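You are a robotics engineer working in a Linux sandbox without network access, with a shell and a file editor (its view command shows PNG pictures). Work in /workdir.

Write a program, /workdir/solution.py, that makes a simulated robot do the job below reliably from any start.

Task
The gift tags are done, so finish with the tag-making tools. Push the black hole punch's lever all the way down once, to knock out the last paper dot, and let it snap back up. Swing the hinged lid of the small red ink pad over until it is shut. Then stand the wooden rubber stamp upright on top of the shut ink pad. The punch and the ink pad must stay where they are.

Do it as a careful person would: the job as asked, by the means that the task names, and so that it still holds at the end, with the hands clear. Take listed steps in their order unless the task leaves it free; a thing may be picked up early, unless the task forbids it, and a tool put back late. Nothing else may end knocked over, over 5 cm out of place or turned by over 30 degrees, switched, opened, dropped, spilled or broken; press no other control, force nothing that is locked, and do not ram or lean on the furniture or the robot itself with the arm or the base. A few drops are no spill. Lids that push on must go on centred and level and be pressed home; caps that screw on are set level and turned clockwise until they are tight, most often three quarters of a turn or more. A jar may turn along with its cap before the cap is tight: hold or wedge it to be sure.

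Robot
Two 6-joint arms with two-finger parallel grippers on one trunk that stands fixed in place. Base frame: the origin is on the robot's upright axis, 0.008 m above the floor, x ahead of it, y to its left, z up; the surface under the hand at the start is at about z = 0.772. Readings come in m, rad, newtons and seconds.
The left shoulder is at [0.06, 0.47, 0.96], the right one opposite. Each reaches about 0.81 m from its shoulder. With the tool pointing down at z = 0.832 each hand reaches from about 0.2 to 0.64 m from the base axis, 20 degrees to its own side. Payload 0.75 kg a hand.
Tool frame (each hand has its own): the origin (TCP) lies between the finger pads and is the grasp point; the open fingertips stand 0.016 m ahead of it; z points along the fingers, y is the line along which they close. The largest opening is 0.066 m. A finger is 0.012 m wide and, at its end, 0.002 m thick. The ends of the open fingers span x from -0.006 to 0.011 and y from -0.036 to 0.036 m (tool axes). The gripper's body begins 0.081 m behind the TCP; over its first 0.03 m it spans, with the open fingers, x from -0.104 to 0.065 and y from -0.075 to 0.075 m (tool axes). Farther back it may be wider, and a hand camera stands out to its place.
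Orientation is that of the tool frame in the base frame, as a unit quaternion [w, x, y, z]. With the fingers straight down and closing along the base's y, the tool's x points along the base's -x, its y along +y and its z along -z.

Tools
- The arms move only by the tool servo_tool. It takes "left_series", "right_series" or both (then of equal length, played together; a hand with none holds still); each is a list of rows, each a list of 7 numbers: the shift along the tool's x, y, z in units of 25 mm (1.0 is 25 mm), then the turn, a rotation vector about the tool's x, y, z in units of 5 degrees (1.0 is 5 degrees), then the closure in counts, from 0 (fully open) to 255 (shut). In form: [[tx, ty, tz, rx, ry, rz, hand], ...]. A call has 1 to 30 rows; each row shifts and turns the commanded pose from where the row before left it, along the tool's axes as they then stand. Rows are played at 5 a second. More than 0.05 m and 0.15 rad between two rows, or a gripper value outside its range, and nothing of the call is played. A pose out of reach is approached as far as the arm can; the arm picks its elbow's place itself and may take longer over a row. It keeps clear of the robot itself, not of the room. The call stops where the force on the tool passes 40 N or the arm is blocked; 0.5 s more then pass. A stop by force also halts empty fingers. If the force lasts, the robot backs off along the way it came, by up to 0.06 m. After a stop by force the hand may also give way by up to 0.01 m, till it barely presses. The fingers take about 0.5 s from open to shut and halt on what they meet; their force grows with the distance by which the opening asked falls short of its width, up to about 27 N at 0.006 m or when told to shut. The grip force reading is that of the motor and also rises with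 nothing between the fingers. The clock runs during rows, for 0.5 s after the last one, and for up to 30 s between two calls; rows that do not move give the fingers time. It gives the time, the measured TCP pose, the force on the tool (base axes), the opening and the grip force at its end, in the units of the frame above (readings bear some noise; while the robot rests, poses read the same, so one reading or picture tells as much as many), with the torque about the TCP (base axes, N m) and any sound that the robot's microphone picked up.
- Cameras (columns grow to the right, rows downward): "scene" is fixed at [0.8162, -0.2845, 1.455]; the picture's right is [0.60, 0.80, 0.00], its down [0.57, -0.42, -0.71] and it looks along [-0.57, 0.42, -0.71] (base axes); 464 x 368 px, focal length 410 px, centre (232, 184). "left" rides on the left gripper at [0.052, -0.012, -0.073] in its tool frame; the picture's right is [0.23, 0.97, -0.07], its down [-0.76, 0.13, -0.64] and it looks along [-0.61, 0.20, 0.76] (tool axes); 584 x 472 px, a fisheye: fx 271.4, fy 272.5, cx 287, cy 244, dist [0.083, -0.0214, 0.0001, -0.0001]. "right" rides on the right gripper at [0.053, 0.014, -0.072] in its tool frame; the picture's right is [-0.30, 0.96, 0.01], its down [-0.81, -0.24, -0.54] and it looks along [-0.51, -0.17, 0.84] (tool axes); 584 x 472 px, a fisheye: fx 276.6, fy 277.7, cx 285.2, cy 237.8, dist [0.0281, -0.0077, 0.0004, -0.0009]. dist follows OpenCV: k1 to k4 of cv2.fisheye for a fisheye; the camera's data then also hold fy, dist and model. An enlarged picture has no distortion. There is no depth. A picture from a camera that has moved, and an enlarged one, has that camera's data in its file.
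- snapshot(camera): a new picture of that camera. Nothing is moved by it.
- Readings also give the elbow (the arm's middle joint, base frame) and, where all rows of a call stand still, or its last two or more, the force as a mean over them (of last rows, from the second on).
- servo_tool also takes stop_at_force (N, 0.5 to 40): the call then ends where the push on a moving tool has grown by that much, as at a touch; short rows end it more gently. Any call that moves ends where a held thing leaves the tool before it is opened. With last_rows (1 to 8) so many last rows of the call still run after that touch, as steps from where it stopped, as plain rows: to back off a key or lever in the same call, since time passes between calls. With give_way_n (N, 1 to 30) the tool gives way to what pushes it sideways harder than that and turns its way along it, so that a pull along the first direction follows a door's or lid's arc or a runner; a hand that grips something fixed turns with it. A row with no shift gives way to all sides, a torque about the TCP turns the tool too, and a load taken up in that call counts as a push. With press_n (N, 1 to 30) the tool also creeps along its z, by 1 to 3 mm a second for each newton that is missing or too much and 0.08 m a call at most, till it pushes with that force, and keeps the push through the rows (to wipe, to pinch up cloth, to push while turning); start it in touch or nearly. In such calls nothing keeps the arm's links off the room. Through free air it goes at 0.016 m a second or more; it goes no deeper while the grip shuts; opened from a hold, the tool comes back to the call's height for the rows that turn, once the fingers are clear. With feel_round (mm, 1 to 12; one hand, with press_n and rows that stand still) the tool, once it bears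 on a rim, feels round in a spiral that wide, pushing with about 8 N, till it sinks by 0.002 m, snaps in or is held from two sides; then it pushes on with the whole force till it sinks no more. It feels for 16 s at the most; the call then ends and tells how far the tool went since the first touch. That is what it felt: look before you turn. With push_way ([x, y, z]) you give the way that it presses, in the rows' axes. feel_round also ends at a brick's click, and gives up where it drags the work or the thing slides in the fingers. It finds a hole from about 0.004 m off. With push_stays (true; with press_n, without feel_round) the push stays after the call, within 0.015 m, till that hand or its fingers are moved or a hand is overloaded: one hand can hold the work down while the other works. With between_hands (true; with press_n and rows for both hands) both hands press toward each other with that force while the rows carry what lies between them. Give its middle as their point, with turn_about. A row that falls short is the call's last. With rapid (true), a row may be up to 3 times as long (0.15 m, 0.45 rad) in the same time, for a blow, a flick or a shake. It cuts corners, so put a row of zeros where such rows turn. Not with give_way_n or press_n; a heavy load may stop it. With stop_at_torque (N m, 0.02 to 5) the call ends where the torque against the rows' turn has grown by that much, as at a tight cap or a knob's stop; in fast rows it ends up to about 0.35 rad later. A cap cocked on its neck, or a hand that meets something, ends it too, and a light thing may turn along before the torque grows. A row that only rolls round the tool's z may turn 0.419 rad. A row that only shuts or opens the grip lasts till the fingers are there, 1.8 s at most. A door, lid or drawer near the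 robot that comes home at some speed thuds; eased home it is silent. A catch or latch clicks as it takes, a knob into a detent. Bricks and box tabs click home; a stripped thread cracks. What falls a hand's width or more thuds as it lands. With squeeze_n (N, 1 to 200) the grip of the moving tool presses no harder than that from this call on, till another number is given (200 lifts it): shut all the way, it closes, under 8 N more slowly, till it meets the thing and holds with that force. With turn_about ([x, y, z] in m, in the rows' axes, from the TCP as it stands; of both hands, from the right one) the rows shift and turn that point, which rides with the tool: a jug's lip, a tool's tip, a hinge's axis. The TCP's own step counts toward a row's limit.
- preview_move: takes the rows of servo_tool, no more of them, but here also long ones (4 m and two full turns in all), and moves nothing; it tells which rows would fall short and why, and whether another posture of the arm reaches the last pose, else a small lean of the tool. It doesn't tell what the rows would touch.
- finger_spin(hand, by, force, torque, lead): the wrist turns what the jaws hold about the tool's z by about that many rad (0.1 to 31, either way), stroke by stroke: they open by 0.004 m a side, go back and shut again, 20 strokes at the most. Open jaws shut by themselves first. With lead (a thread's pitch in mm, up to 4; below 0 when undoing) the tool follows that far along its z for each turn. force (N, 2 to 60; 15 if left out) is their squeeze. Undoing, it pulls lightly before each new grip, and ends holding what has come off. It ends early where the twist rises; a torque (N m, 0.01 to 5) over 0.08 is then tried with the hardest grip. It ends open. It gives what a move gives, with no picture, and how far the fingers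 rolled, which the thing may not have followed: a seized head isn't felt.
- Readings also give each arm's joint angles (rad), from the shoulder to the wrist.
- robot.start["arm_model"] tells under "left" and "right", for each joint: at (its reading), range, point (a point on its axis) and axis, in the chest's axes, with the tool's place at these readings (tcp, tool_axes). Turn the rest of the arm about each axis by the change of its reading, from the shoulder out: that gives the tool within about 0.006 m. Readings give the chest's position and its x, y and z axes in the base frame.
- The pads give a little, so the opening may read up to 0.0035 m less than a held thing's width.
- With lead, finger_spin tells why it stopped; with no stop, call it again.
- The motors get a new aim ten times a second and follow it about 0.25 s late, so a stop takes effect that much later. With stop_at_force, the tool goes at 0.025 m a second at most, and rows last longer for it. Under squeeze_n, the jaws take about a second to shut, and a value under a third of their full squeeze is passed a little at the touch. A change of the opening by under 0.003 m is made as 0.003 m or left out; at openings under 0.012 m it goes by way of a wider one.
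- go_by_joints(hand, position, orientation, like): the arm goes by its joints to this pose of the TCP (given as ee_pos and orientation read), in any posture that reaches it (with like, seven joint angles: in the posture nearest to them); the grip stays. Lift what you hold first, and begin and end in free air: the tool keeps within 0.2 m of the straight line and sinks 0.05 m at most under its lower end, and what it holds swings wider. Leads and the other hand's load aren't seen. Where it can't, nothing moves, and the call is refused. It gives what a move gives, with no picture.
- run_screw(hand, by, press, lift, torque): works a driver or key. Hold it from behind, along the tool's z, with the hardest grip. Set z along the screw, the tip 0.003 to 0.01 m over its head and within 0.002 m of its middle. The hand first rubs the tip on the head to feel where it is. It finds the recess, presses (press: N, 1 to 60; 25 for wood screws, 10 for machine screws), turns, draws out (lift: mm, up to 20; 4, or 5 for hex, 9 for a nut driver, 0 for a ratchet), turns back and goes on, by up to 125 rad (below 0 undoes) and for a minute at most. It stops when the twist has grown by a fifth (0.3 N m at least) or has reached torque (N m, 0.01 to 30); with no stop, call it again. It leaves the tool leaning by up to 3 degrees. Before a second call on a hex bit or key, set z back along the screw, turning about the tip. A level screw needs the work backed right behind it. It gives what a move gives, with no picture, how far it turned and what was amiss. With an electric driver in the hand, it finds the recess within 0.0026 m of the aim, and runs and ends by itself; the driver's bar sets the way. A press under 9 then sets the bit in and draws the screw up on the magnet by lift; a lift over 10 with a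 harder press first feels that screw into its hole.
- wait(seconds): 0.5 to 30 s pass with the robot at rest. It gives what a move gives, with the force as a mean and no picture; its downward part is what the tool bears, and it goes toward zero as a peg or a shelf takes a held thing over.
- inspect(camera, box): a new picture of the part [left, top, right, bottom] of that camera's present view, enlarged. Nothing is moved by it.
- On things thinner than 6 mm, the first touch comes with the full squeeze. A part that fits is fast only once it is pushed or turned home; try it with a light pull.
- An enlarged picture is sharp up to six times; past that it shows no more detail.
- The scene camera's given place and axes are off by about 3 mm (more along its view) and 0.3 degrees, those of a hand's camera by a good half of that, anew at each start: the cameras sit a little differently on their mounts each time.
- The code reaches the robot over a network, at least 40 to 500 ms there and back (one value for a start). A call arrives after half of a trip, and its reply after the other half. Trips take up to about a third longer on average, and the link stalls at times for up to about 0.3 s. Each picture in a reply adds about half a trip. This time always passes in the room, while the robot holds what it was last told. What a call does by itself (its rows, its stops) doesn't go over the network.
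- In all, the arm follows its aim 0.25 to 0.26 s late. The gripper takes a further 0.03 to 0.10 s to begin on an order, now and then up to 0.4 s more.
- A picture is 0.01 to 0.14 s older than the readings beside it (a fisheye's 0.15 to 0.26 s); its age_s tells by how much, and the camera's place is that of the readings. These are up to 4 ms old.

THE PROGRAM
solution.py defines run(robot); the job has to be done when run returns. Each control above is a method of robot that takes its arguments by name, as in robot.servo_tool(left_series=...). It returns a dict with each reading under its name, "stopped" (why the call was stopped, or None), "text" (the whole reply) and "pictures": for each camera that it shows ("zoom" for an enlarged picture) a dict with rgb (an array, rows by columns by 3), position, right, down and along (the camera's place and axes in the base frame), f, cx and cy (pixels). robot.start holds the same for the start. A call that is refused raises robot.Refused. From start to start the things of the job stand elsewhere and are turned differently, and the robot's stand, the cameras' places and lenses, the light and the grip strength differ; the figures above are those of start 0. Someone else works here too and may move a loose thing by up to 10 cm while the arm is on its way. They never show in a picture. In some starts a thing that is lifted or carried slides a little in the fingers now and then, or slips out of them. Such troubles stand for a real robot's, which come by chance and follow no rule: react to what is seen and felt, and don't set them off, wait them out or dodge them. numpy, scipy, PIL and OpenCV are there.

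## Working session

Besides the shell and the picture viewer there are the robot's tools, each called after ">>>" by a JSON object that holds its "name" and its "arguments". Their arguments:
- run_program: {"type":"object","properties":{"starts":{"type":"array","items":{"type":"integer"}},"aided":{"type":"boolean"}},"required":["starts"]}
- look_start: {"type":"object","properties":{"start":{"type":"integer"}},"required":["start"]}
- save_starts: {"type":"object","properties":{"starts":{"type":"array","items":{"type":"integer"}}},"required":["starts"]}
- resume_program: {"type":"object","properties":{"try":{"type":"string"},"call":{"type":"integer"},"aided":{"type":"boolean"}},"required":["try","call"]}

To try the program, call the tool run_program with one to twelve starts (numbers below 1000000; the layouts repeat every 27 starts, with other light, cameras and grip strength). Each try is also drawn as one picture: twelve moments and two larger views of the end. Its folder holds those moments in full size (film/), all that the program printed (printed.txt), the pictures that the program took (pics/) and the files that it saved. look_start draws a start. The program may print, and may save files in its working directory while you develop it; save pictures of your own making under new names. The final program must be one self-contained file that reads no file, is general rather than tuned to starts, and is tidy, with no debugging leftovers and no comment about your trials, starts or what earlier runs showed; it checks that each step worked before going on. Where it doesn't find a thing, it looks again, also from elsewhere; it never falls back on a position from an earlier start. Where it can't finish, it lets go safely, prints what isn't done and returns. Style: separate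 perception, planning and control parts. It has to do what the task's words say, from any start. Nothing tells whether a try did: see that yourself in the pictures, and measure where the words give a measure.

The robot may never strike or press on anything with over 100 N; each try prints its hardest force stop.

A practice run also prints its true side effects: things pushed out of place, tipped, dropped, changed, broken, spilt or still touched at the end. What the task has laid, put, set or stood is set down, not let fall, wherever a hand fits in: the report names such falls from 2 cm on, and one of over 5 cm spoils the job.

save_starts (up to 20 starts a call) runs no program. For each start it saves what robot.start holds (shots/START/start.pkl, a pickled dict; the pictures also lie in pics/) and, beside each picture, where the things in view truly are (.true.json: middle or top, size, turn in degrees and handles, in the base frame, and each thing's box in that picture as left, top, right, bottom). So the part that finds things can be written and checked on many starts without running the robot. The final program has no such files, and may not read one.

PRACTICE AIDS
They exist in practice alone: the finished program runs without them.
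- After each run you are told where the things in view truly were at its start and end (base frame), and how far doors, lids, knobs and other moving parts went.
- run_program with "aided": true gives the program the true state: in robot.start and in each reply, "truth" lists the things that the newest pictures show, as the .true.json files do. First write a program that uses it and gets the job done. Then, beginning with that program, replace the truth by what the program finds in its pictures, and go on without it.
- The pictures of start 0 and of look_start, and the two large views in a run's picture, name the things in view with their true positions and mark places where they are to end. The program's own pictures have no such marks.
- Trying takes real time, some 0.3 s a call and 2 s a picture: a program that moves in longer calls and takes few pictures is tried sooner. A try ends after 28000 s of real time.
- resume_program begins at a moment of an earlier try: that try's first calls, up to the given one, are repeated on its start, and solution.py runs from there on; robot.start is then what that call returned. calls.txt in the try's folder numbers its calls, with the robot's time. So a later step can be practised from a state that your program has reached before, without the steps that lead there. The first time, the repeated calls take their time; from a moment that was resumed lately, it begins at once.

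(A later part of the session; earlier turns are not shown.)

```bash
cd /workdir && wc -l src/* dev/*.py && cat src/50_arm.py src/55_job.py
```

```text
   142 src/00_geometry.py
   124 src/10_robot.py
   234 src/20_views.py
    92 src/22_calib.py
    94 src/24_cues.py
   216 src/26_things.py
   107 src/28_eyes.py
   284 src/30_plan.py
   118 src/50_arm.py
   292 src/55_job.py
    20 dev/an1.py
    18 dev/an10.py
    15 dev/an11.py
    12 dev/an12.py
    13 dev/an13.py
     7 dev/an14.py
    11 dev/an2.py
    21 dev/an3.py
    24 dev/an4.py
    32 dev/an5.py
    25 dev/an6.py
    25 dev/an7.py
    54 dev/an8.py
    10 dev/an9.py
    47 dev/base0.py
    25 dev/cam0.py
    12 dev/dbg.py
    13 dev/ev.py
    38 dev/fing.py
    42 dev/lib.py
    40 dev/loc0.py
    22 dev/rec.py
    50 dev/shape.py
    28 dev/x_phys.py
    31 dev/x_survey.py
  2338 total
# ======================================================================================
# Control
# ======================================================================================

CREEPING, CAREFUL, BRISK = 0.02, 0.05, 0.12


class Stopped(Trouble):
    """The robot has ended a move early."""


class Arm:
    """Drives one arm along joint paths, making up for its joints' sag and friction."""

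    COMPLIANCE = np.array([0.005, 0.0036, 0.0014, 0.010, 0.007, 0.02])
    FRICTION = np.array([0.003, 0.003, 0.003, 0.002, 0.0035, 0.002])
    FRICTION_UNDER_LOAD = np.array([0.0, 0.0024, 0.001, 0.0, 0.0, 0.0])

    def __init__(self, robot, side):
        self.robot, self.side = robot, side
        self.linkage = Linkage(robot.start, side)
        self.grip = OPEN
        self.way = np.zeros(6)
        self.extra_lead = np.zeros((2, 6))
        self.take(robot.start)
        self.forget_aim()

    def forget_aim(self):
        self.goal, self.aim, self.aim_known, self.push = self.joints, self.joints, False, 0.0

    def take(self, reply):
        """Keep this arm's readings from a reply."""
        w, x, y, z = reply[f"{self.side}_orientation"]
        self.read_pose = frame(Rotation.from_quat([x, y, z, w]).as_matrix(), reply[f"{self.side}_ee_pos"])
        joints = np.array(reply[f"{self.side}_joint angles"])[MOVING_JOINTS]
        pose, jacobian = self.linkage.pose_and_jacobian(joints)
        self.joints = joints + np.linalg.lstsq(jacobian, twist_between(pose, self.read_pose), rcond=0.005)[0]
        self.opening = reply[f"{self.side}_grip_width"]
        self.force = np.array(reply.get(f"{self.side}_mean force", reply[f"{self.side}_force"]))
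        self.reply = reply

    def lead(self, joints, way, push):
        """How far each motor's aim has to lie from its joint to keep it moving this way
        while the fingers push down with so many newtons."""
        weight = self.linkage.gravity(joints)
        friction = self.FRICTION + self.FRICTION_UNDER_LOAD * np.abs(weight)
        load = weight + push * self.linkage.pose_and_jacobian(joints)[1][2]
        return way * friction - self.COMPLIANCE * load + np.where(way > 0, *self.extra_lead)

    def jump(self, joints):
        """Go through free air by the robot's own joint move, which also settles the aim."""
        aim = joints + self.lead(joints, np.zeros(6), 0.0)
        pose = self.linkage.pose(aim)
        x, y, z, w = Rotation.from_matrix(pose[:3, :3]).as_quat().tolist()
        self.take(self.robot.go_by_joints(hand=self.side, position=pose[:3, 3].tolist(), orientation=[w, x, y, z],
                                          like=np.insert(aim, 2, 0.0).tolist()))
        self.goal, self.aim, self.aim_known = joints, aim, True
        if self.reply["stopped"]:
            self.forget_aim()

    def play(self, aims, **options):
        """Send motor aims, one to a row."""
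        for first in range(0, len(aims), 30):
            batch = aims[first:first + 30]
            poses = [self.linkage.pose(aim) for aim in [self.aim] + batch]
            steps = [inverse(a) @ b for a, b in zip(poses, poses[1:])]
            rows = [(step[:3, 3] / 0.025).tolist() + (np.degrees(turn_vector(step[:3, :3])) / 5).tolist() + [self.grip]
                    for step in steps]
            self.take(self.robot.servo_tool(**{f"{self.side}_series": rows}, **options))
            if self.reply["stopped"] or "out of reach" in self.reply["text"]:
                self.forget_aim()
                raise Stopped(f"the {self.side} arm was stopped: {self.reply['stopped'] or 'out of reach'}")
            self.aim = batch[-1]

    def follow(self, path, pace, push=0.0):
        """Move through these postures at a pace in metres a second and ease to a halt,
        while the downward push changes evenly to the given one."""
        stations = [(self.goal, self.way)]
        for goal in path:
            twist = twist_between(self.linkage.pose(self.goal), self.linkage.pose(goal))
            step = goal - self.goal
            length = max(np.linalg.norm(twist[:3]), 0.3 * np.linalg.norm(twist[3:]), 0.2 * np.abs(step).max())
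            count = int((length + 0.001 * abs(push - self.push) / len(path)) / (0.2 * pace)) + 1
            self.way = np.where(np.abs(step) > 0.001, np.sign(step), self.way)
            stations += [(joints, self.way) for joints in np.linspace(self.goal, goal, count + 1)[1:]]
            self.goal = goal
        pushes, self.push = np.linspace(self.push, push, len(stations)), push
        aims = [joints + self.lead(joints, way, push) for (joints, way), push in zip(stations, pushes)]
        self.play(aims[1:-1] + [aims[-1] + share * (aims[-2] - aims[-1]) for share in (0.4, 0.1, 0.0, 0.0)])

    def settle(self, tolerance):
        """Creep up to the goal in free air, learning what lead the joints lack."""
        for _ in range(4):
            if np.linalg.norm(self.shortfall()) < tolerance:
                return
            lacking = np.clip(self.goal - self.joints, -0.01, 0.01)
            self.extra_lead = np.clip(self.extra_lead + 0.6 * lacking * [self.way > 0, self.way <= 0], -0.02, 0.02)
            self.way = np.where(np.abs(lacking) > 0.001, np.sign(lacking), self.way)
            self.follow([self.goal], CREEPING)

    def shortfall(self):
        """From where the tool is to where it should be."""
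        return self.linkage.pose(self.goal)[:3, 3] - self.read_pose[:3, 3]

    def ease(self):
        """Stop pushing down."""
        if self.push:
            self.follow([self.goal], CAREFUL)

    def holds_knob(self):
        return self.grip == SHUT and 0.012 < self.opening < Stamp.KNOB_WIDTH + 0.005

    def set_grip(self, closure):
        if closure != self.grip:
            self.grip = closure
            self.play([self.aim] * 3)


class Job:
    """The three steps, each planned from fresh pictures and checked when it is done."""

    def __init__(self, robot):
        self.arms = [Arm(robot, side) for side in SIDES]
        self.rests = {arm: rest_posture(arm.linkage, robot.start["pictures"]["scene"]) for arm in self.arms}
        self.eyes = Eyes(robot, self.arms)
        self.refusal = robot.Refused
        self.things, self.tours, self.pressed = {}, itertools.count(), False

    # ---- Moving about ----

    def other(self, arm):
        return self.arms[1 - self.arms.index(arm)]

    def goal_pose(self, arm):
        return self.eyes.calibration.true_pose(arm.linkage, arm.goal)

    def solids(self, without=None):
        return [solid for kind, thing in self.things.items() if kind is not without for solid in thing.solids()]

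    def travel(self, arm, joints):
        """Take the arm to a posture, round the things and the other arm. While a thing is not found, it may be anywhere."""
        if np.abs(joints - arm.goal).max() < 0.01:
            return
        if not arm.aim_known:
            arm.jump(arm.joints)
        unknown = [block((0.24, 0.7), (-0.5, 0.5), (0.7, TABLE_GUESS + 0.11))] if len(self.things) < 3 else []
        room = Room(self.eyes.table.height if self.eyes.table else TABLE_GUESS,
                    unknown + self.solids() + self.eyes.arm_solids(self.other(arm)))
        arm.follow(route(arm.goal, joints, partial(self.eyes.calibration.true_pose, arm.linkage), room, arm.opening), BRISK)

    def travel_to(self, arm, pose):
        self.travel(arm, self.eyes.calibration.joints_for(arm.linkage, pose, arm.linkage.solve(pose)))

    def glide(self, arm, poses, pace, within=None, push=0.0):
        """Take the hand through these true poses in straight lines; with `within`, precisely to the last."""
        last, path = self.goal_pose(arm), [arm.goal]
        for pose in poses:
            twist = twist_between(last, pose)
            count = int(max(np.linalg.norm(twist[:3]) / 0.02, np.linalg.norm(twist[3:]) / 0.1)) + 1
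            for share in np.linspace(0, 1, count + 1)[1:]:
                path.append(self.eyes.calibration.joints_for(arm.linkage, nudged(last, share * twist), path[-1]))
            last = pose
        arm.follow(path[1:], pace, push)
        if within:
            arm.settle(within)

    def feel_down(self, arm, step, count):
        """Lower the hand in small steps till it no longer follows. Tells whether it met something."""
        for _ in range(count):
            before = arm.read_pose[2, 3]
            self.glide(arm, [shifted(self.goal_pose(arm), -step * UP)], CREEPING)
            if before - arm.read_pose[2, 3] < 0.4 * step and arm.shortfall()[2] < -0.001:
                return True
        return False

    def back_off(self, arm):
        """Take a hand that is down among the things back along its fingers."""
        arm.ease()
        pose = self.goal_pose(arm)
        if self.eyes.table and pose[2, 3] < self.eyes.table.height + 0.1:
            self.glide(arm, [shifted(pose, -0.015 * pose[:3, 2]), shifted(pose, 0.03 * UP - 0.04 * pose[:3, 2])], CAREFUL)

    def withdraw(self):
        for arm in sorted(self.arms, key=lambda arm: -arm.read_pose[2, 3]):
            self.travel(arm, self.rests[arm])
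            arm.set_grip(OPEN)

    def let_go(self):
        """Set down what is held, and take both hands off the things."""
        for arm in self.arms:
            if arm.holds_knob():
                self.feel_down(arm, 0.004, 25)
                arm.set_grip(OPEN)
        for arm in sorted(self.arms, key=lambda arm: arm.push):
            self.back_off(arm)
        self.withdraw()

    # ---- Looking ----

    def tour(self):
        """The scene camera's overview, and each hand camera's shots from a few new viewpoints."""
        self.withdraw()
        shots, round_number = [], next(self.tours)
        for arm in self.arms:
            for joints in viewpoints(arm.linkage, round_number):
                self.travel(arm, joints)
                shots.append(self.eyes.shoot(arm))
            self.travel(arm, self.rests[arm])
        return self.eyes.overview(), shots

    def survey(self):
        """Look the whole table over and find all three things."""
        scene, shots = self.tour()
        evidence = self.eyes.take_in(scene, shots)
        for kind in (Punch, Pad, Stamp):
            like = self.things.get(kind) or kind(frame(np.eye(3), [0.45, 0.0, self.eyes.table.height]))
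            thing = find(like, evidence)
            if thing is None or gone(thing, evidence[:1]):
                thing = find(like, evidence[:1])
            if thing is None:
                raise Trouble(f"the {kind.NAME} is nowhere to be seen")
            self.things[kind] = with_swing(thing, evidence) if kind is Pad else with_size(thing, evidence)

    def look_again(self, arm, kind):
        """Measure one thing from close by, and see whether the others are where they were."""
        close = self.eyes.look(arm, self.things[kind].place)
        wide = close[:1] + self.eyes.look_round([thing.place for thing in self.things.values()])
        for each, thing in self.things.items():
            if each is kind or gone(thing, wide):
                thing = (find(thing, close) if each is kind else None) or find(thing, wide)
                if thing is None:
                    raise Trouble(f"the {each.NAME} is no longer where it was")
                self.things[each] = thing

    def approach(self, kind, plan):
        """Make a plan and take its first move's arm to where that begins; plan anew for as
        long as things turn out to have been moved meanwhile."""
        for _ in range(5):
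            before, planned = dict(self.things), plan(self.things[kind], self.eyes.table.height, self.solids(kind))
            if not planned:
                raise Trouble(f"the hands cannot get at the {kind.NAME}")
            arm = planned[0].arm
            self.travel(self.other(arm), self.rests[self.other(arm)])
            self.travel_to(arm, planned[0].path(self.things[kind])[0])
            self.look_again(arm, kind)
            if all(self.things[each].distance_from(thing) < 0.012 for each, thing in before.items()):
                return planned
        raise Trouble("the things do not stay put")

    # ---- The steps ----

    def press_punch(self):
        if not self.pressed:
            move, = self.approach(Punch, partial(plan_press, self.arms))
            self.press_lever(move.arm, *move.path(self.things[Punch]))
            evidence = self.eyes.look(move.arm, self.things[Punch].place)
        else:
            evidence = self.eyes.take_in(*self.tour())
        if with_swing(self.things[Punch], evidence).swing > 0.6 * Punch.FULL_SWING:
            raise Trouble("the lever has not come back up")

    def press_lever(self, arm, over, near, bottom):
        """Push harder and harder till the lever yields no more, then let it spring back."""
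        arm.set_grip(SHUT)
        self.glide(arm, [near], CAREFUL, within=0.002)
        self.glide(arm, [bottom], CREEPING, push=8.0)
        heights = [np.inf, np.inf, arm.read_pose[2, 3]]
        try:
            while heights[-3] - heights[-1] > 0.0012 or arm.shortfall()[2] < -0.005:
                if arm.push > 45 or (np.linalg.norm(arm.force) > 34 and heights[-2] - heights[-1] < 0.0007):
                    break
                arm.follow([arm.goal], CREEPING, push=arm.push + 3.0)
                heights.append(arm.read_pose[2, 3])
                self.pressed = arm.shortfall()[2] > -0.005
        except Stopped:
            pass
        self.glide(arm, [near, over], BRISK)
        arm.set_grip(OPEN)
        if not self.pressed:
            raise Trouble("the lever did not go all the way down")

    def shut_lid(self):
        if not self.things[Pad].shut:
            lift, hold, release = self.approach(Pad, partial(plan_lid, self.arms))
            self.swing_lid(lift, hold, release)
            pad = replace(self.things[Pad], swing=Pad.FULL_SWING)
            evidence = self.eyes.look(lift.arm, pad.place)
            pad = with_swing(pad, evidence)
            if gone(pad, evidence):
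                raise Trouble("the ink pad has shifted")
            self.things[Pad] = pad
            if not pad.shut:
                raise Trouble("the lid is still open")
        self.things[Pad] = replace(self.things[Pad], swing=Pad.FULL_SWING)

    def swing_lid(self, lift, hold, release):
        """The lid's hinge is stiffer than the light pad can stand up to, so the other hand holds
        the pad: hard and near the hinge at first, then at its front, out of the lid's way."""
        pad, arm = self.things[Pad], lift.arm
        if hold:
            over, near_rear, rear, near_front, front, away = hold.path(pad)
            self.hold_pad(hold.arm, over, near_rear, rear, 28.0 if pad.caught else 10.0)
        self.glide(arm, lift.path(pad)[:BESIDE + 1], CAREFUL, within=0.0012)
        self.things[Pad] = pad = fit(pad, self.eyes.look(arm, pad.place), SLIDING / 2)
        poses = lift.path(pad)
        self.glide(arm, [poses[DOWN]], CREEPING, within=0.001)
        if hold:
            resting = hold.arm.read_pose[2, 3]
            self.glide(arm, poses[UNDER:FREED + 1], CREEPING)
            if hold.arm.read_pose[2, 3] > resting + 0.005 or arm.shortfall()[2] > 0.015:
                self.glide(arm, poses[FREED:BESIDE:-1], CREEPING)
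                raise Trouble("the lid does not come out of its catch")
            hold.arm.ease()
            self.glide(hold.arm, [near_rear, near_front, front], CREEPING)
            hold.arm.follow([hold.arm.goal], CREEPING, push=10.0)
            self.glide(arm, poses[FREED:release + 1], CREEPING)
            hold.arm.ease()
            self.glide(hold.arm, [near_front, away], CAREFUL)
            self.things[Pad] = replace(pad, swing=LID_STATIONS[release - UNDER - 1])
            self.travel(hold.arm, self.rests[hold.arm])
            hold.arm.set_grip(OPEN)
        self.glide(arm, poses[release:HOME + 1], CREEPING)
        self.feel_down(arm, 0.0015, 4)
        self.glide(arm, poses[-1:], CAREFUL)

    def hold_pad(self, arm, over, near, on, push):
        arm.set_grip(SHUT)
        self.travel_to(arm, over)
        self.eyes.fix(*self.eyes.shoot(arm))
        self.glide(arm, [near], CAREFUL, within=0.0015)
        self.glide(arm, [on], CREEPING)
        arm.follow([arm.goal], CREEPING, push=min(push, 19.0))
        while arm.push < push and np.linalg.norm(arm.force) < 30:
            arm.follow([arm.goal], CREEPING, push=arm.push + 3.0)

    def stamp_stands(self):
        stamp, pad = self.things[Stamp], self.things[Pad]
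        x, y, z = carry(inverse(pad.pose), stamp.place) - pad.TOP
        return stamp.tilt < 0.15 and abs(x) < 0.014 and abs(y) < 0.011 and abs(z) < 0.007

    def stand_stamp(self):
        for _ in range(4):
            if self.stamp_stands():
                self.withdraw()
                if gone(self.things[Stamp], self.eyes.look_round([self.things[Stamp].place])):
                    break
                return
            pick, goal = self.approach(Stamp, lambda *scene: plan_stamp(self.arms, self.things[Pad], *scene))
            self.move_stamp(pick, goal)
        raise Trouble("the stamp does not stand on the ink pad")

    def move_stamp(self, pick, goal):
        stamp, arm = self.things[Stamp], pick.arm
        self.glide(arm, pick.path(stamp), CAREFUL, within=0.0015)
        arm.set_grip(SHUT)
        if not arm.holds_knob():
            arm.set_grip(OPEN)
            raise Trouble("the fingers have missed the stamp's knob")
        hand = self.eyes.hand_pose(arm)
        held = inverse(hand) @ stamp.pose
        self.glide(arm, carry_path(hand, goal, stamp)[:-2], CAREFUL)
        evidence = self.eyes.look(arm, goal[:3, 3])
        hand = self.eyes.hand_pose(arm)
        stamp = in_hand(replace(stamp, pose=hand @ held), hand, evidence)
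        if not arm.holds_knob() or gone(stamp, evidence):
            raise Trouble("the stamp has slipped out of the fingers")
        goal = frame(upright(stamp.pose[:3, :3], goal[2, :3]), goal[:3, 3])
        down = carry_path(hand, goal, stamp)[-2]
        self.glide(arm, [shifted(down, 0.008 * UP)], CREEPING, within=0.002)
        self.glide(arm, [shifted(down, 0.001 * UP)], CREEPING)
        if not self.feel_down(arm, 0.0025, 8):
            raise Trouble("the stamp has met nothing to stand on")
        self.glide(arm, [self.eyes.hand_pose(arm)], CREEPING)
        arm.set_grip(OPEN)
        self.glide(arm, carry_path(hand, goal, stamp)[-1:], CAREFUL)
        evidence = self.eyes.look(arm, goal[:3, 3])
        self.things[Stamp] = best_of([replace(stamp, pose=goal)], evidence, SLIDING)
        if gone(self.things[Stamp], evidence):
            raise Trouble("the stamp has not stayed where it was put")


def persevere(job, step):
    """Try a step a few times, with the hands clear and a new look round in between.
    Gives the last trouble, or None once the step has worked."""
    trouble = None
    for _ in range(4):
        try:
            if trouble and step != job.survey:
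                job.survey()
            step()
            return None
        except (Trouble, job.refusal) as error:
            trouble = error
            print(f"Trouble: {error}.")
        try:
            job.let_go()
        except (Trouble, job.refusal) as error:
            print(f"Trouble in letting go: {error}.")
    return trouble


def run(robot):
    job = Job(robot)
    steps = [("finding the things", job.survey), ("pressing the hole punch", job.press_punch),
             ("shutting the ink pad", job.shut_lid), ("standing the stamp on the ink pad", job.stand_stamp)]
    for number, (_, step) in enumerate(steps):
        if persevere(job, step):
            print("Not done: " + "; ".join(name for name, _ in steps[number:]) + ".")
            return
    print("Done: the punch was pressed once, and the stamp stands on the shut ink pad.")
```

```bash
cd /workdir && cat src/30_plan.py
```

```text
# ======================================================================================
# Planning
# ======================================================================================

@lru_cache(maxsize=8)
def hand_points(opening):
    """Points on the hand in tool axes, and which of them belong to the fingers."""
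    points = np.vstack([edge_points(solid, 0.012) for solid in hand_solids(opening)])
    return points, points[:, 2] > -0.06


class Room:
    """What a hand has to keep clear of: the table, the robot's stand, the clutter at
    the table's back, and the given solids."""

    def __init__(self, height, solids=()):
        self.height = height
        fixed = [PLATFORM, block((0.70, 1.2), (-1, 1), (0, 1.6))]
        self.bodies = [(solid.min(axis=0), solid.max(axis=0), np.unique(ConvexHull(solid).equations.round(5), axis=0))
                       for solid in [*fixed, *solids]]

    def gap(self, points):
        """The least distance of these points from the solids, up to 0.04 m."""
        least = 0.04
        for low, high, faces in self.bodies:
            near = points[np.all((points > low - least) & (points < high + least), axis=1)]
            if len(near):
                least = min(least, (near @ faces[:, :3].T + faces[:, 3]).max(axis=1).min())
        return least

    def hand_gap(self, pose, opening):
        """The same for a hand, of which only the fingers may come down to the table."""
        own, fingers = hand_points(round(opening, 3))
        points = carry(pose, own)
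        return min(self.gap(points), points[~fingers, 2].min() - self.height)


def route(start, goal, pose_of, room, opening):
    """Postures that lead from one posture to another, rising or drawing back from what is in the way."""
    def gap(joints):
        pose = pose_of(joints)
        return min(room.hand_gap(pose, opening), pose[2, 3] - room.height - 0.045)

    def free(first, second):
        count = int(np.abs(second - first).max() / 0.03) + 2
        return all(gap(joints) >= enough for joints in np.linspace(first, second, count))

    detours = [np.zeros(6)] + [size * np.array([0, -1, bend, 0, 0, 0]) for size in (0.12, 0.25, 0.45) for bend in (0.5, 1.4)]
    for slack in (0.9, 0.5):
        least = min(0.035, gap(start), gap(goal))
        enough = min(slack * least, least - 0.002)
        outs, ins = ([step for step in detours if free(end, end + step)] for end in (start, goal))
        for out, back in sorted(itertools.product(outs, ins), key=lambda pair: np.abs(pair).sum()):
            if free(start + out, goal + back):
                return [start + out] * bool(out.any()) + [goal + back] * bool(back.any()) + [goal]
    raise Trouble("there is no free way for the arm")


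def rest_posture(linkage, scene_picture):
    """A posture drawn back from the table that hides little of it from the scene camera."""
    work = block(np.linspace(0.30, 0.62, 17), np.linspace(-0.32, 0.32, 33), [TABLE_GUESS])

    def left_in_view(joints):
        view = View(scene_picture)
        view.hide(linkage.solids(joints, FULL_OPENING, linkage.pose(joints)))
        return sample(view.shown, view.project(work)[None]).sum()

    places = [(0.25, 0.30), (0.29, 0.39), (0.30, 0.47), (0.18, 0.27)]
    postures = [linkage.solve(frame(tool_axes(0, 0.1), [x, y * linkage.sign, 1.04])) for x, y in places]
    return max((joints for joints in postures if joints is not None), key=left_in_view)


def viewpoints(linkage, round_number):
    """Postures from which a hand's camera overlooks its half of the table; others each round."""
    shift = [0.025 * (round_number % 3), -0.04 * (round_number % 2), 0.01 * (round_number % 4)]
    spots = [((0.34, 0.10, 0.99), 0.0, 0.2), ((0.49, 0.13, 0.95), -0.7, 0.35), ((0.52, 0.25, 0.97), -1.3, 0.15)]
    poses = [frame(tool_axes(heading * linkage.sign, lean), np.add(place, shift) * [1, linkage.sign, 1])
             for place, heading, lean in spots]
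    return [joints for joints in map(linkage.solve, poses) if joints is not None]


@dataclass
class Move:
    """One way to do a step: `path` gives the tool's poses for the thing as it lies."""

    arm: object
    path: object
    merit: float


def reachable(linkage, poses):
    joints = None
    for pose in poses:
        before, joints = joints, linkage.solve(pose, joints)
        if joints is None or joints[4] < 0.25 or (before is not None and np.abs(joints - before).max() > 1.2):
            return False
    return True


def ranked(moves, thing, rooms, opening):
    """The moves that are in reach and have room, the best first; tight ones lose merit.
    `rooms` holds one room for the whole path, or one for each of its poses."""
    waiting, rated = sorted(moves, key=lambda move: move.merit), []
    while waiting or rated:
        if rated and (not waiting or rated[-1].merit >= waiting[-1].merit):
            move = rated.pop()
            if reachable(move.arm.linkage, move.path(thing)):
                yield move
            continue
        move = waiting.pop()
        poses, gap = move.path(thing), 0.02
        stretch = max(map(move.arm.linkage.stretch, poses))
        for pose, room in zip(poses, itertools.cycle(rooms)):
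            gap = min(gap, room.hand_gap(pose, opening)) if gap > 0.004 and stretch < Linkage.REACH else 0.0
        if gap > 0.004:
            rated.append(replace(move, merit=move.merit - 3 * (1 - gap / 0.02) ** 2 - 8 * max(stretch - 0.56, 0)))
            rated.sort(key=lambda move: move.merit)


def press_path(axes, punch):
    """Shut fingers: high over the lever's handle, just over it, and with the lever down."""
    top, bottom = punch.handle(0.0), punch.handle(punch.FULL_SWING)
    bottom[:2] += 0.3 * (top - bottom)[:2]
    return [tool_at(axes, fingertip(1, 0.0), place) for place in (top + 0.06 * UP, top + 0.008 * UP, bottom)]


def press_moves(arms, punch):
    for arm, lean, roll in itertools.product(arms, np.arange(6) * 0.12, (0.0, 0.7, -0.7)):
        axes = tool_axes(bearing(punch.place - arm.linkage.shoulder), lean, roll)
        yield Move(arm, partial(press_path, axes), -2 * lean - 0.1 * abs(roll))


def plan_press(arms, punch, height, obstacles):
    return list(itertools.islice(ranked(press_moves(arms, punch), punch, [Room(height, obstacles)], 0.0), 1))


LID_STATIONS = np.radians([15, 30, 45, 62, 80, 95, 109, 121, 136, 151, 166, 177])
BESIDE, DOWN, UNDER, FREED, TIPPED, HOME = 2, 3, 4, 7, 11, 16


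def lid_path(edge, inward, skew, lean, finger, pad):
    """One open finger, leaning like a ramp. It comes from above to BESIDE the lid's edge, goes
    DOWN and UNDER it, and round the hinge till the lid is FREED, TIPPED over and HOME."""
    axes = pad.pose[:3, :3] @ tool_axes(inward + skew, lean, -finger * np.pi / 2)

    def pose(depth, height, swing):
        own = carry(hinged(pad.PIVOT, swing), edge + depth * level(inward) + height * UP)
        return tool_at(axes, fingertip(finger, FULL_OPENING), pad.point(own))

    below = 0.003 - 0.007 * np.sin(pad.swing)
    poses = [shifted(pose(-0.008, below, pad.swing), lift * UP) for lift in (0.07, 0.035, 0.008, 0.0)]
    poses.append(pose(0.0065, below, pad.swing))
    for swing in np.maximum(LID_STATIONS, pad.swing):
        poses.append(pose(np.interp(swing, [0.15, 0.85], [0.0065, 0.013]), np.interp(swing, [0.15, 0.85], [0.003, 0.0065]), swing))
    return poses + [shifted(poses[-1], 0.07 * UP)]


def lid_moves(arm, pad):
    edges = [([x, pad.LID_END, 0], -np.pi / 2, -4 * abs(x)) for x in (0.0, 0.022, -0.022)]
    edges += [([side * pad.LID_SIDE, y, 0], (1 + side) * np.pi / 2, 70 * (y - 0.08))
              for side in (1, -1) for y in (0.072, 0.063)]
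    ways = itertools.product(edges, np.radians([0, 15, -15, 30, -30, 45, -45]), np.radians([52, 44, 36]), (1, -1))
    for (edge, inward, merit), skew, lean, finger in ways:
        yield Move(arm, partial(lid_path, np.array(edge), inward, skew, lean, finger), merit + 4 * (lean - 0.91) - skew ** 2)


def hold_path(heading, lean, roll, pad):
    """Shut fingers: from above onto the pad near its hinge; then over to its front, onto that, and away."""
    axes = pad.pose[:3, :3] @ tool_axes(heading, lean, roll)
    heights = SHUT_TIP @ axes[2]
    tip = SHUT_TIP[heights < heights.min() + 0.001].mean(axis=0)
    rear, front = (tool_at(axes, tip, pad.point([x, y, pad.FELT[:, 2].max()]))
                   for x, y in ((0.0, 0.015), (-0.02 * np.cos(heading), -0.013)))
    if not pad.caught:
        rear = front
    away = 0.02 * UP - 0.05 * axes[:, 2]
    return [shifted(rear, away), shifted(rear, 0.008 * UP), rear, shifted(front, 0.008 * UP), front, shifted(front, away - 0.01 * UP)]


def hold_moves(arm, pad):
    ahead = bearing((pad.place - arm.linkage.shoulder) @ pad.pose[:3, :3])
    ways = itertools.product(np.radians(np.arange(-80, 81, 20)), np.radians([20, 32, 42, 52]), np.arange(-3, 5) * np.pi / 4)
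    for skew, lean, roll in ways:
        yield Move(arm, partial(hold_path, ahead + skew, lean, roll), -1.5 * (lean - 0.35) - 0.2 * skew ** 2 - 0.1 * abs(roll))


def plan_lid(arms, pad, height, obstacles):
    """The move that swings the lid, the move with which the other hand holds the pad, and the
    place in the first one's path at which that hand lets go. A tipped lid needs no holding."""
    def swept_lid(first, last):
        swings = np.maximum(np.linspace(first, last, 5), pad.swing)
        return np.vstack([replace(pad, swing=swing).solids()[-1] for swing in swings])

    def swept_hand(poses):
        return [np.vstack([carry(pose, solid) for pose in poses]) for solid in hand_solids(FULL_OPENING)]

    def hold_rooms(early, late):
        return [Room(height, early)] * 3 + [Room(height, late)] * 3

    best, top = None, -np.inf
    for lifter, holder in (arms, arms[::-1]):
        lifts = list(itertools.islice(ranked(lid_moves(lifter, pad), pad, [Room(height, obstacles)], FULL_OPENING), 30))
        if lifts and pad.swing > LID_STATIONS[TIPPED - UNDER - 1]:
            return lifts[0], None, UNDER
        for release, bonus in ((TIPPED + 1, 1.5), (TIPPED, 0.0)) if lifts else ():
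            lids = swept_lid(0.0, 0.9), swept_lid(0.8, LID_STATIONS[release - UNDER - 1] + 0.07)
            holds = list(ranked(hold_moves(holder, pad), pad, hold_rooms(*[obstacles + [lid] for lid in lids]), 0.0))
            for lift in lifts:
                if not holds or lift.merit + holds[0].merit + bonus < top + 0.3:
                    break
                poses = lift.path(pad)
                rooms = hold_rooms(swept_hand(poses[:FREED + 1]), swept_hand(poses[FREED:release + 1]))
                hold = next(ranked(holds, pad, rooms, 0.0), None)
                if hold and lift.merit + hold.merit + bonus > top:
                    best, top = (lift, hold, release), lift.merit + hold.merit + bonus
    return best


def pick_path(grip, stamp):
    """Open fingers: drawn back from the knob, and round it. The grip is given in the stamp's axes."""
    pose = stamp.pose @ grip
    return [shifted(pose, 0.02 * UP - 0.045 * pose[:3, 2]), pose]


def pick_moves(arms, stamp):
    grasp_point = np.array([0.002, 0.0, 0.005 if stamp.tilt > 0.5 else 0.0])
    ways = itertools.product(np.radians(np.arange(0, 360, 15)), np.radians([5, 20, 35, 48, 60, 72, 84]), (0.0, np.pi))
    for heading, lean, roll in ways:
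        grip = tool_at(tool_axes(heading, lean, roll), grasp_point, stamp.size * stamp.KNOB)
        if abs((stamp.pose @ grip)[2, 1]) < 0.15:
            yield from (Move(arm, partial(pick_path, grip), -lean - 0.1 * roll) for arm in arms)


def carry_path(hand, goal, stamp):
    """The hand with the stamp in it: lifted a little, across, down at the goal, and away."""
    down = goal @ inverse(stamp.pose) @ hand
    height = max(down[2, 3] + 0.014, hand[2, 3] + 0.02)
    lifted, over = (shifted(pose, (height - pose[2, 3]) * UP) for pose in (hand, down))
    across = [nudged(lifted, share * twist_between(lifted, over)) for share in np.linspace(0, 1, 8)]
    return across + [down, shifted(down, 0.02 * UP - 0.045 * down[:3, 2])]


def plan_carry(arms, stamp, goals, room):
    """The move that picks the stamp up, and the best of the (pose, merit) goals to which it can be taken."""
    body = np.vstack([edge_points(stamp.PARTS[0], 0.008), stamp.KNOB])
    best, top = None, -np.inf
    for pick in ranked(pick_moves(arms, stamp), stamp, [room], FULL_OPENING):
        if pick.merit < top + 0.1:
            break
        hand = pick.path(stamp)[-1]
        moves = [Move(pick.arm, partial(carry_path, hand, goal), pick.merit + merit)
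                 for goal, merit in goals if pick.merit + merit > top]
        for move in ranked(moves, stamp, [room], FULL_OPENING):
            carried = [pose @ inverse(hand) @ stamp.pose for pose in move.path(stamp)]
            if move.merit > top and min(room.gap(carry(pose, body)) for pose in carried[1:-2]) > 0.003:
                best, top = (pick, carried[-2]), move.merit
                break
    return best


def goals_on(pad):
    """Ways for the stamp to stand on the shut pad; lengthwise is best."""
    return [(frame(pad.pose[:3, :3] @ turn(yaw * UP), pad.point(pad.TOP)), -3 * np.sin(yaw) ** 2)
            for yaw in np.radians(np.arange(0, 360, 15))]


def plan_stamp(arms, pad, stamp, height, obstacles):
    """A pick and a goal: the pad, or else a free spot from which the pad can be reached with a new grip."""
    room = Room(height, obstacles)
    direct = plan_carry(arms, stamp, goals_on(pad), room)
    if direct:
        return direct
    spots = [spot for spot in block(np.linspace(0.34, 0.48, 5), np.linspace(-0.24, 0.24, 13), [height])
             if room.gap(spot + lathed((0.01, 0.04), (0.01, 0.0))) > 0.03]
    upright, lying = stamp.ways_to_lie(height)[1:3]
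    for spot in sorted(spots, key=lambda spot: np.linalg.norm(spot - stamp.place) + 1.5 * abs(spot[1]))[:2]:
        for way, yaw in itertools.product((upright, lying), np.arange(8) * np.pi / 4):
            halfway = way.changed([*(spot - way.point(way.MIDDLE))[:2], 0, 0, 0, yaw, 0, 0])
            first = plan_carry(arms, stamp, [(halfway.pose, 0.0)], room)
            if first and plan_carry(arms, halfway, goals_on(pad), room):
                return first
    return None
```

```bash
cd /workdir && cat src/26_things.py src/28_eyes.py
```

```text
@dataclass(frozen=True, eq=False)
class Thing:
    """A thing as it lies: its pose, its size against the usual one, and how far its
    hinged part is swung. Its own axes start under its middle, x along its longer side."""

    pose: np.ndarray
    size: float = 1.0
    swing: float = 0.0
    cue, two_faced = "black", False

    @property
    def place(self):
        return self.pose[:3, 3]

    def point(self, own_point):
        return carry(self.pose, self.size * np.asarray(own_point))

    def layers(self):
        return [(cue, self.point(solid)) for cue, solid in self.build()]

    def solids(self):
        return [solid for _, solid in self.layers()]

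    def changed(self, values):
        """The thing shifted and turned about its middle by values[:6], resized and swung."""
        middle = frame(np.eye(3), self.point(self.MIDDLE))
        pose = nudged(middle, values[:6]) @ inverse(middle) @ self.pose
        return replace(self, pose=pose, size=float(np.clip(self.size + values[6], 0.9, 1.1)),
                       swing=float(np.clip(self.swing + values[7], 0.0, self.FULL_SWING)))

    def ways_to_lie(self, height):
        return [self]

    def twins(self):
        """The poses in which the thing looks just the same."""
        return [self, replace(self, pose=self.pose @ frame(turn(np.pi * UP), 0.0))][:1 + self.two_faced]

    def distance_from(self, other):
        """How far the rim of its foot lies from where the other's does."""
        rim = lathed((0.0, self.RADIUS))
        return np.linalg.norm(carry(self.pose, rim) - carry(other.pose, rim), axis=1).max()


class Punch(Thing):
    NAME, RADIUS, HEIGHTS, CONVINCING = "hole punch", 0.05, (0.012, 0.045), 0.2
    MIDDLE = np.array([0.0, 0.0, 0.03])
    PIVOT, HANDLE = np.array([0.0, 0.0275, 0.033]), np.array([0.0, -0.035, 0.0685])
    FULL_SWING = np.radians(16)
    BASE = rounded_block(0.0545, (-0.05, 0.05), (0.0, 0.015), 0.007)
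    HEAD = rounded_block(0.0495, (0.0, 0.04), (0.01, 0.034), 0.005)
    LEVER = np.array([[side * half_width, y, z] for side in (1, -1) for half_width, y, z in (
        (50.5, 28, 33), (50.5, 33, 37), (50.5, -10, 60), (50.5, -30, 66), (50, -42, 69), (45, -48.6, 68))]) / 1000

    def build(self):
        return [("black", self.BASE), ("black", self.HEAD), ("black", carry(hinged(self.PIVOT, self.swing), self.LEVER))]

    def handle(self, swing):
        return self.point(carry(hinged(self.PIVOT, swing), self.HANDLE))


class Pad(Thing):
    NAME, RADIUS, HEIGHTS, CONVINCING = "ink pad", 0.026, (0.015,), 0.3
    MIDDLE = np.array([0.0, 0.0, 0.01])
    PIVOT, TOP = np.array([0.0, 0.0288, 0.0128]), np.array([0.0, 0.0, 0.019])
    FULL_SWING = np.pi
    CASE = rounded_block(0.037, (-0.0255, 0.0255), (0.0, 0.012), 0.004)
    FELT = block((-0.032, 0.032), (-0.02125, 0.02125), (0.0128, 0.0155))
    LID_SIDE, LID_END, LID_GAP = 0.037, 0.083, 0.0066
    LID = rounded_block(LID_SIDE, (0.0315, LID_END), (LID_GAP, 0.0128), 0.004)

    @property
    def cue(self):
        return "red" if self.swing < 2 else "black"

    @property
    def shut(self):
        return self.swing > self.FULL_SWING - 0.12

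    two_faced = shut

    @property
    def caught(self):
        """Whether the lid lies flat, where a catch holds it."""
        return self.swing < 0.25

    def build(self):
        return [("black", self.CASE), ("red", self.FELT), ("black", carry(hinged(self.PIVOT, self.swing), self.LID))]


class Stamp(Thing):
    NAME, RADIUS, HEIGHTS, CONVINCING = "rubber stamp", 0.018, (0.014, 0.064), 0.45
    cue, two_faced = "wood", True
    MIDDLE, KNOB = np.array([0.0, 0.0, 0.035]), np.array([0.0, 0.0, 0.064])
    KNOB_WIDTH, FULL_SWING = 0.0305, 0.0
    PARTS = [block((-0.031, 0.031), (-0.016, 0.016), (0.003, 0.0205)),
             lathed((0.0205, 0.0095), (0.042, 0.00775)),
             lathed((0.042, 0.00775), (0.052, 0.011)),
             lathed((0.052, 0.011), (0.060, 0.0145), (0.066, 0.01525), (0.072, 0.01275), (0.0775, 0.00775))]

    def build(self):
        return [("wood", part) for part in self.PARTS]

    @property
    def tilt(self):
        return np.arccos(np.clip(self.pose[2, 2], -1, 1))

    def ways_to_lie(self, height):
        """As it is, and on the table: upright, on its long side, on its short side."""
        rests = (([0, 0, 0], 0.0), ([np.pi / 2, 0, 0], 0.016), ([0, 1.89, 0], 0.036))
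        return [self] + [replace(self, pose=frame(turn(tip), [*self.place[:2], height + lift])) for tip, lift in rests]


SLIDING = np.array([0.002, 0.002, 0, 0, 0, 0.05, 0, 0])
TUMBLING = np.array([0.002, 0.002, 0.002, 0.05, 0.05, 0.05, 0, 0])
SWINGING = np.array([0, 0, 0, 0, 0, 0, 0, 0.06])


def scorer(thing, evidence, with_edges):
    """A measure of how well things like this one, and near it, explain the pictures."""
    areas = np.array([each.judge(thing.layers())[1] for each in evidence]) + 300

    def score(trial):
        layers = trial.layers()
        total, _, _, edges = np.array([each.judge(layers, with_edges) for each in evidence]).T
        return np.mean(total / areas + 0.7 * edges)

    return score


def fit(thing, evidence, freedom, fine=True):
    """The thing moved, as far as it has the freedom, to where it suits the pictures best."""
    score = scorer(thing, evidence, with_edges=fine)
    values, _ = climb(lambda values: score(thing.changed(values)), np.zeros(8),
                      freedom * (1 if fine else 4), halvings=3 if fine else 2)
    return thing.changed(values)


def support(thing, evidence):
    """Up to 1 for each picture: how fully it shows the thing's looks on it and not round it."""
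    layers, middle = thing.layers(), thing.point(thing.MIDDLE)
    swollen = [(layers[0][0], middle + (solid - middle) * 1.4) for _, solid in layers]
    total, area, _, _ = np.array([each.judge(layers) for each in evidence]).T
    wider, wider_area, _, _ = np.array([each.judge(swollen + layers) for each in evidence]).T
    return np.sum(0.65 * total / area - 0.35 * (wider - total) / np.maximum(wider_area - area, 0.5 * area))


def sight(thing, evidence):
    """Up to 1 for each picture: how much it shows of the place where the thing should be."""
    return sum(shown / area for _, area, shown, _ in (each.judge(thing.layers()) for each in evidence))


def likeness(thing, evidence):
    return support(thing, evidence) / max(sight(thing, evidence), 0.3 * len(evidence), 0.6)


def gone(thing, evidence):
    """Whether the pictures show the thing's place without the thing."""
    return sight(thing, evidence) > 0.6 and likeness(thing, evidence) < 0.6 * thing.CONVINCING


def likely_places(like, evidence, count):
    """The places on the table over which most pictures show a blob of this thing's colour."""
    cells = evidence[0].table.cells[50:510:4, 40:-40:4] * [1, 1, 0]
    votes = np.mean([sample(getattr(each, like.cue), each.view.project(cells + like.point(height * UP) * UP))
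                     for each in evidence for height in like.HEIGHTS], axis=0)
    radius = like.RADIUS / 0.004
    blobs = blur(votes, radius / 2) - 0.7 * blur(votes, 1.5 * radius)
    peaks = blobs == cv2.dilate(blobs, np.ones((int(radius) * 2 + 1,) * 2))
    return cells[peaks][np.argsort(-blobs[peaks])[:count]]


def best_of(rivals, evidence, freedom):
    """Of several guesses at one thing in one place, the one that can be fitted best."""
    first = rivals[0]
    rivals = sorted((fit(thing, evidence, freedom, fine=False) for thing in rivals), key=scorer(first, evidence, False))
    return max((fit(thing, evidence, freedom) for thing in [first] + rivals[-2:]), key=scorer(first, evidence, True))


def search(like, evidence):
    """The best match, anywhere on the table, for a thing that lies the way this one does."""
    found = [fit(like, evidence, SLIDING, fine=False)]
    for place in likely_places(like, evidence, 4):
        x, y, _ = place - like.point(like.MIDDLE)
        trials = [like.changed([x, y, 0, 0, 0, yaw, 0, 0]) for yaw in np.arange(16) * np.pi / 8]
        found.append(fit(max(trials, key=scorer(trials[0], evidence, False)), evidence, SLIDING, fine=False))
    best = max(found, key=lambda thing: support(thing, evidence))
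    return best_of([best.changed([0, 0, 0, 0, 0, yaw, 0, 0]) for yaw in np.arange(4) * np.pi / 2], evidence, SLIDING)


def find(like, evidence):
    """The thing as the pictures show it now, or None where they do not show it."""
    found = [search(way, evidence) for way in like.ways_to_lie(evidence[0].table.height)]
    best = max(found, key=lambda thing: support(thing, evidence))
    best = min(best.twins(), key=like.distance_from)
    return best if likeness(best, evidence) > best.CONVINCING else None


def with_size(thing, evidence):
    """The thing at the size that the pictures show."""
    trials = [fit(replace(thing, size=size), evidence, SLIDING) for size in np.linspace(0.94, 1.06, 7)]
    return max(trials, key=scorer(thing, evidence, True))


def with_swing(thing, evidence):
    """The thing, close to where it was, with its hinged part as the pictures show it."""
    swings = np.linspace(0, thing.FULL_SWING, int(thing.FULL_SWING / 0.4) + 2)
    return best_of([thing] + [replace(thing, swing=swing) for swing in swings], evidence, SLIDING + SWINGING)


def in_hand(stamp, hand, evidence):
    """The held stamp, which may have slid in the fingers or swung between them."""
    swung = [replace(stamp, pose=hand @ frame(turn([0, angle, 0]), 0.0) @ inverse(hand) @ stamp.pose)
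             for angle in (0.0, 0.4, -0.4, 0.9, -0.9)]
    return best_of(swung, evidence, TUMBLING)


class Eyes:
    """Takes the pictures and gives them their places in the map's axes."""

    def __init__(self, robot, arms):
        self.robot, self.arms = robot, arms
        pictures = robot.start["pictures"]
        self.scene = View(pictures["scene"])
        self.levelling = np.eye(4)
        self.mounts = {arm: inverse(arm.read_pose) @ View(pictures[arm.side]).pose for arm in arms}
        self.calibration = Calibration(self.scene.pose[:3, 3])
        self.table, self.calibrated = None, False

    def hand_pose(self, arm):
        return self.calibration.true_pose(arm.linkage, arm.joints)

    def arm_solids(self, arm):
        return arm.linkage.solids(arm.joints, arm.opening, self.hand_pose(arm))

    def enlarged(self, box):
        return View(self.robot.inspect(camera="scene", box=[int(edge) for edge in box])["pictures"]["zoom"])

    def levelled(self, view):
        view.pose = self.levelling @ view.pose
        for arm in self.arms:
            view.hide(self.arm_solids(arm))
        return view

    def overview(self):
        """All of the table that the scene camera sees, three times enlarged."""
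        size = np.array(self.scene.shown.shape[::-1])
        pixels = self.scene.project(block(np.linspace(0.25, 0.72, 24), np.linspace(-0.45, 0.45, 46), [TABLE_GUESS]))
        corners = block(*np.linspace(0, size * 2 / 3 - 3, 3).T, [0])[:, :2]
        tiles = [self.enlarged([*low, *(low + size / 3 + 3)]) for low in corners
                 if np.all((pixels > low) & (pixels < low + size / 3), axis=1).sum() > 5]
        return self.levelled(stitched(self.robot.start["pictures"]["scene"], tiles, 3))

    def close_ups(self, places, margin):
        """The scene camera's enlarged view round these places; none if they are outside its field."""
        points = carry(inverse(self.levelling), places)[:, None] + lathed((0.0, margin), (0.07, margin / 2))
        pixels = np.clip(self.scene.project(points.reshape(-1, 3)), 0, self.scene.shown.shape[::-1])
        if np.ptp(pixels, axis=0).min() < 20:
            return []
        return [self.levelled(self.enlarged([*pixels.min(axis=0), *pixels.max(axis=0)]))]

    def shoot(self, arm):
        """A hand camera's view with the fingers masked, its arm, and the arm's posture."""
        view = View(self.robot.snapshot(camera=arm.side)["pictures"][arm.side])
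        view.pose = self.mounts[arm]
        view.hide([edge_points(finger_solid(sign, arm.opening), 0.01) for sign in (1, -1)], 3 if self.calibrated else 10)
        view.pose = self.hand_pose(arm) @ self.mounts[arm]
        others = [solid for other in self.arms if other is not arm for solid in self.arm_solids(other)[2:]]
        view.hide([solid for solid in others if carry(inverse(view.pose), solid)[:, 2].min() > 0], 3)
        return view, arm, arm.joints

    def fix(self, view, arm, joints):
        """Place a hand view on the map and learn from it where the hand truly is."""
        view.pose = expected = self.calibration.true_pose(arm.linkage, joints) @ self.mounts[arm]
        matches = self.table.locate(view)
        if matches and self.calibration.learn(arm.linkage, joints, view.pose @ inverse(self.mounts[arm])):
            return matches
        view.pose = expected
        return None

    def draw_map(self, scene, height, shots):
        """Start the map and the calibration afresh; gives the sightings of the table."""
        self.table, self.calibration = TableMap(height, scene), Calibration(scene.pose[:3, 3])
        fixes = [(shot, self.fix(*shot)) for shot in shots]
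        if {arm for (_, arm, _), matches in fixes if matches} != set(self.arms):
            raise Trouble("the hand cameras do not recognise the table top")
        return [(view, *matches) for (view, _, _), matches in fixes if matches]

    def calibrate(self, scene, shots):
        """Find the cameras' mounts, the table's height and the arms' errors from a survey."""
        for arm in self.arms:
            self.mounts[arm] = true_mount([view for view, owner, _ in shots if owner is arm], self.mounts[arm])
        correction = level_scene_camera(scene, TABLE_GUESS, self.draw_map(scene, TABLE_GUESS, shots))
        self.levelling, scene.pose = correction @ self.levelling, correction @ scene.pose
        self.draw_map(scene, TABLE_GUESS, shots)
        eye = scene.pose[2, 3]
        self.draw_map(scene, eye + (TABLE_GUESS - eye) / self.calibration.scale, shots)
        self.calibrated = True

    def take_in(self, scene, shots):
        """Evidence from a tour of the table, the scene camera's first."""
        if self.calibrated:
            for shot in shots:
                self.fix(*shot)
        else:
            self.calibrate(scene, shots)
        return self.weigh([scene] + [view for view, _, _ in shots])

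    def weigh(self, views):
        self.table.merge(views)
        return [Evidence(view, self.table) for view in views]

    def look(self, arm, place):
        """Evidence from this arm's camera, and from the scene camera round a place."""
        shot = self.shoot(arm)
        close_ups = self.close_ups([place], 0.1)
        self.fix(*shot)
        return self.weigh([shot[0]] + close_ups)

    def look_round(self, places):
        """Evidence from the scene camera alone, over these places and well round them."""
        return [Evidence(view, self.table) for view in self.close_ups(places, 0.14)]
```

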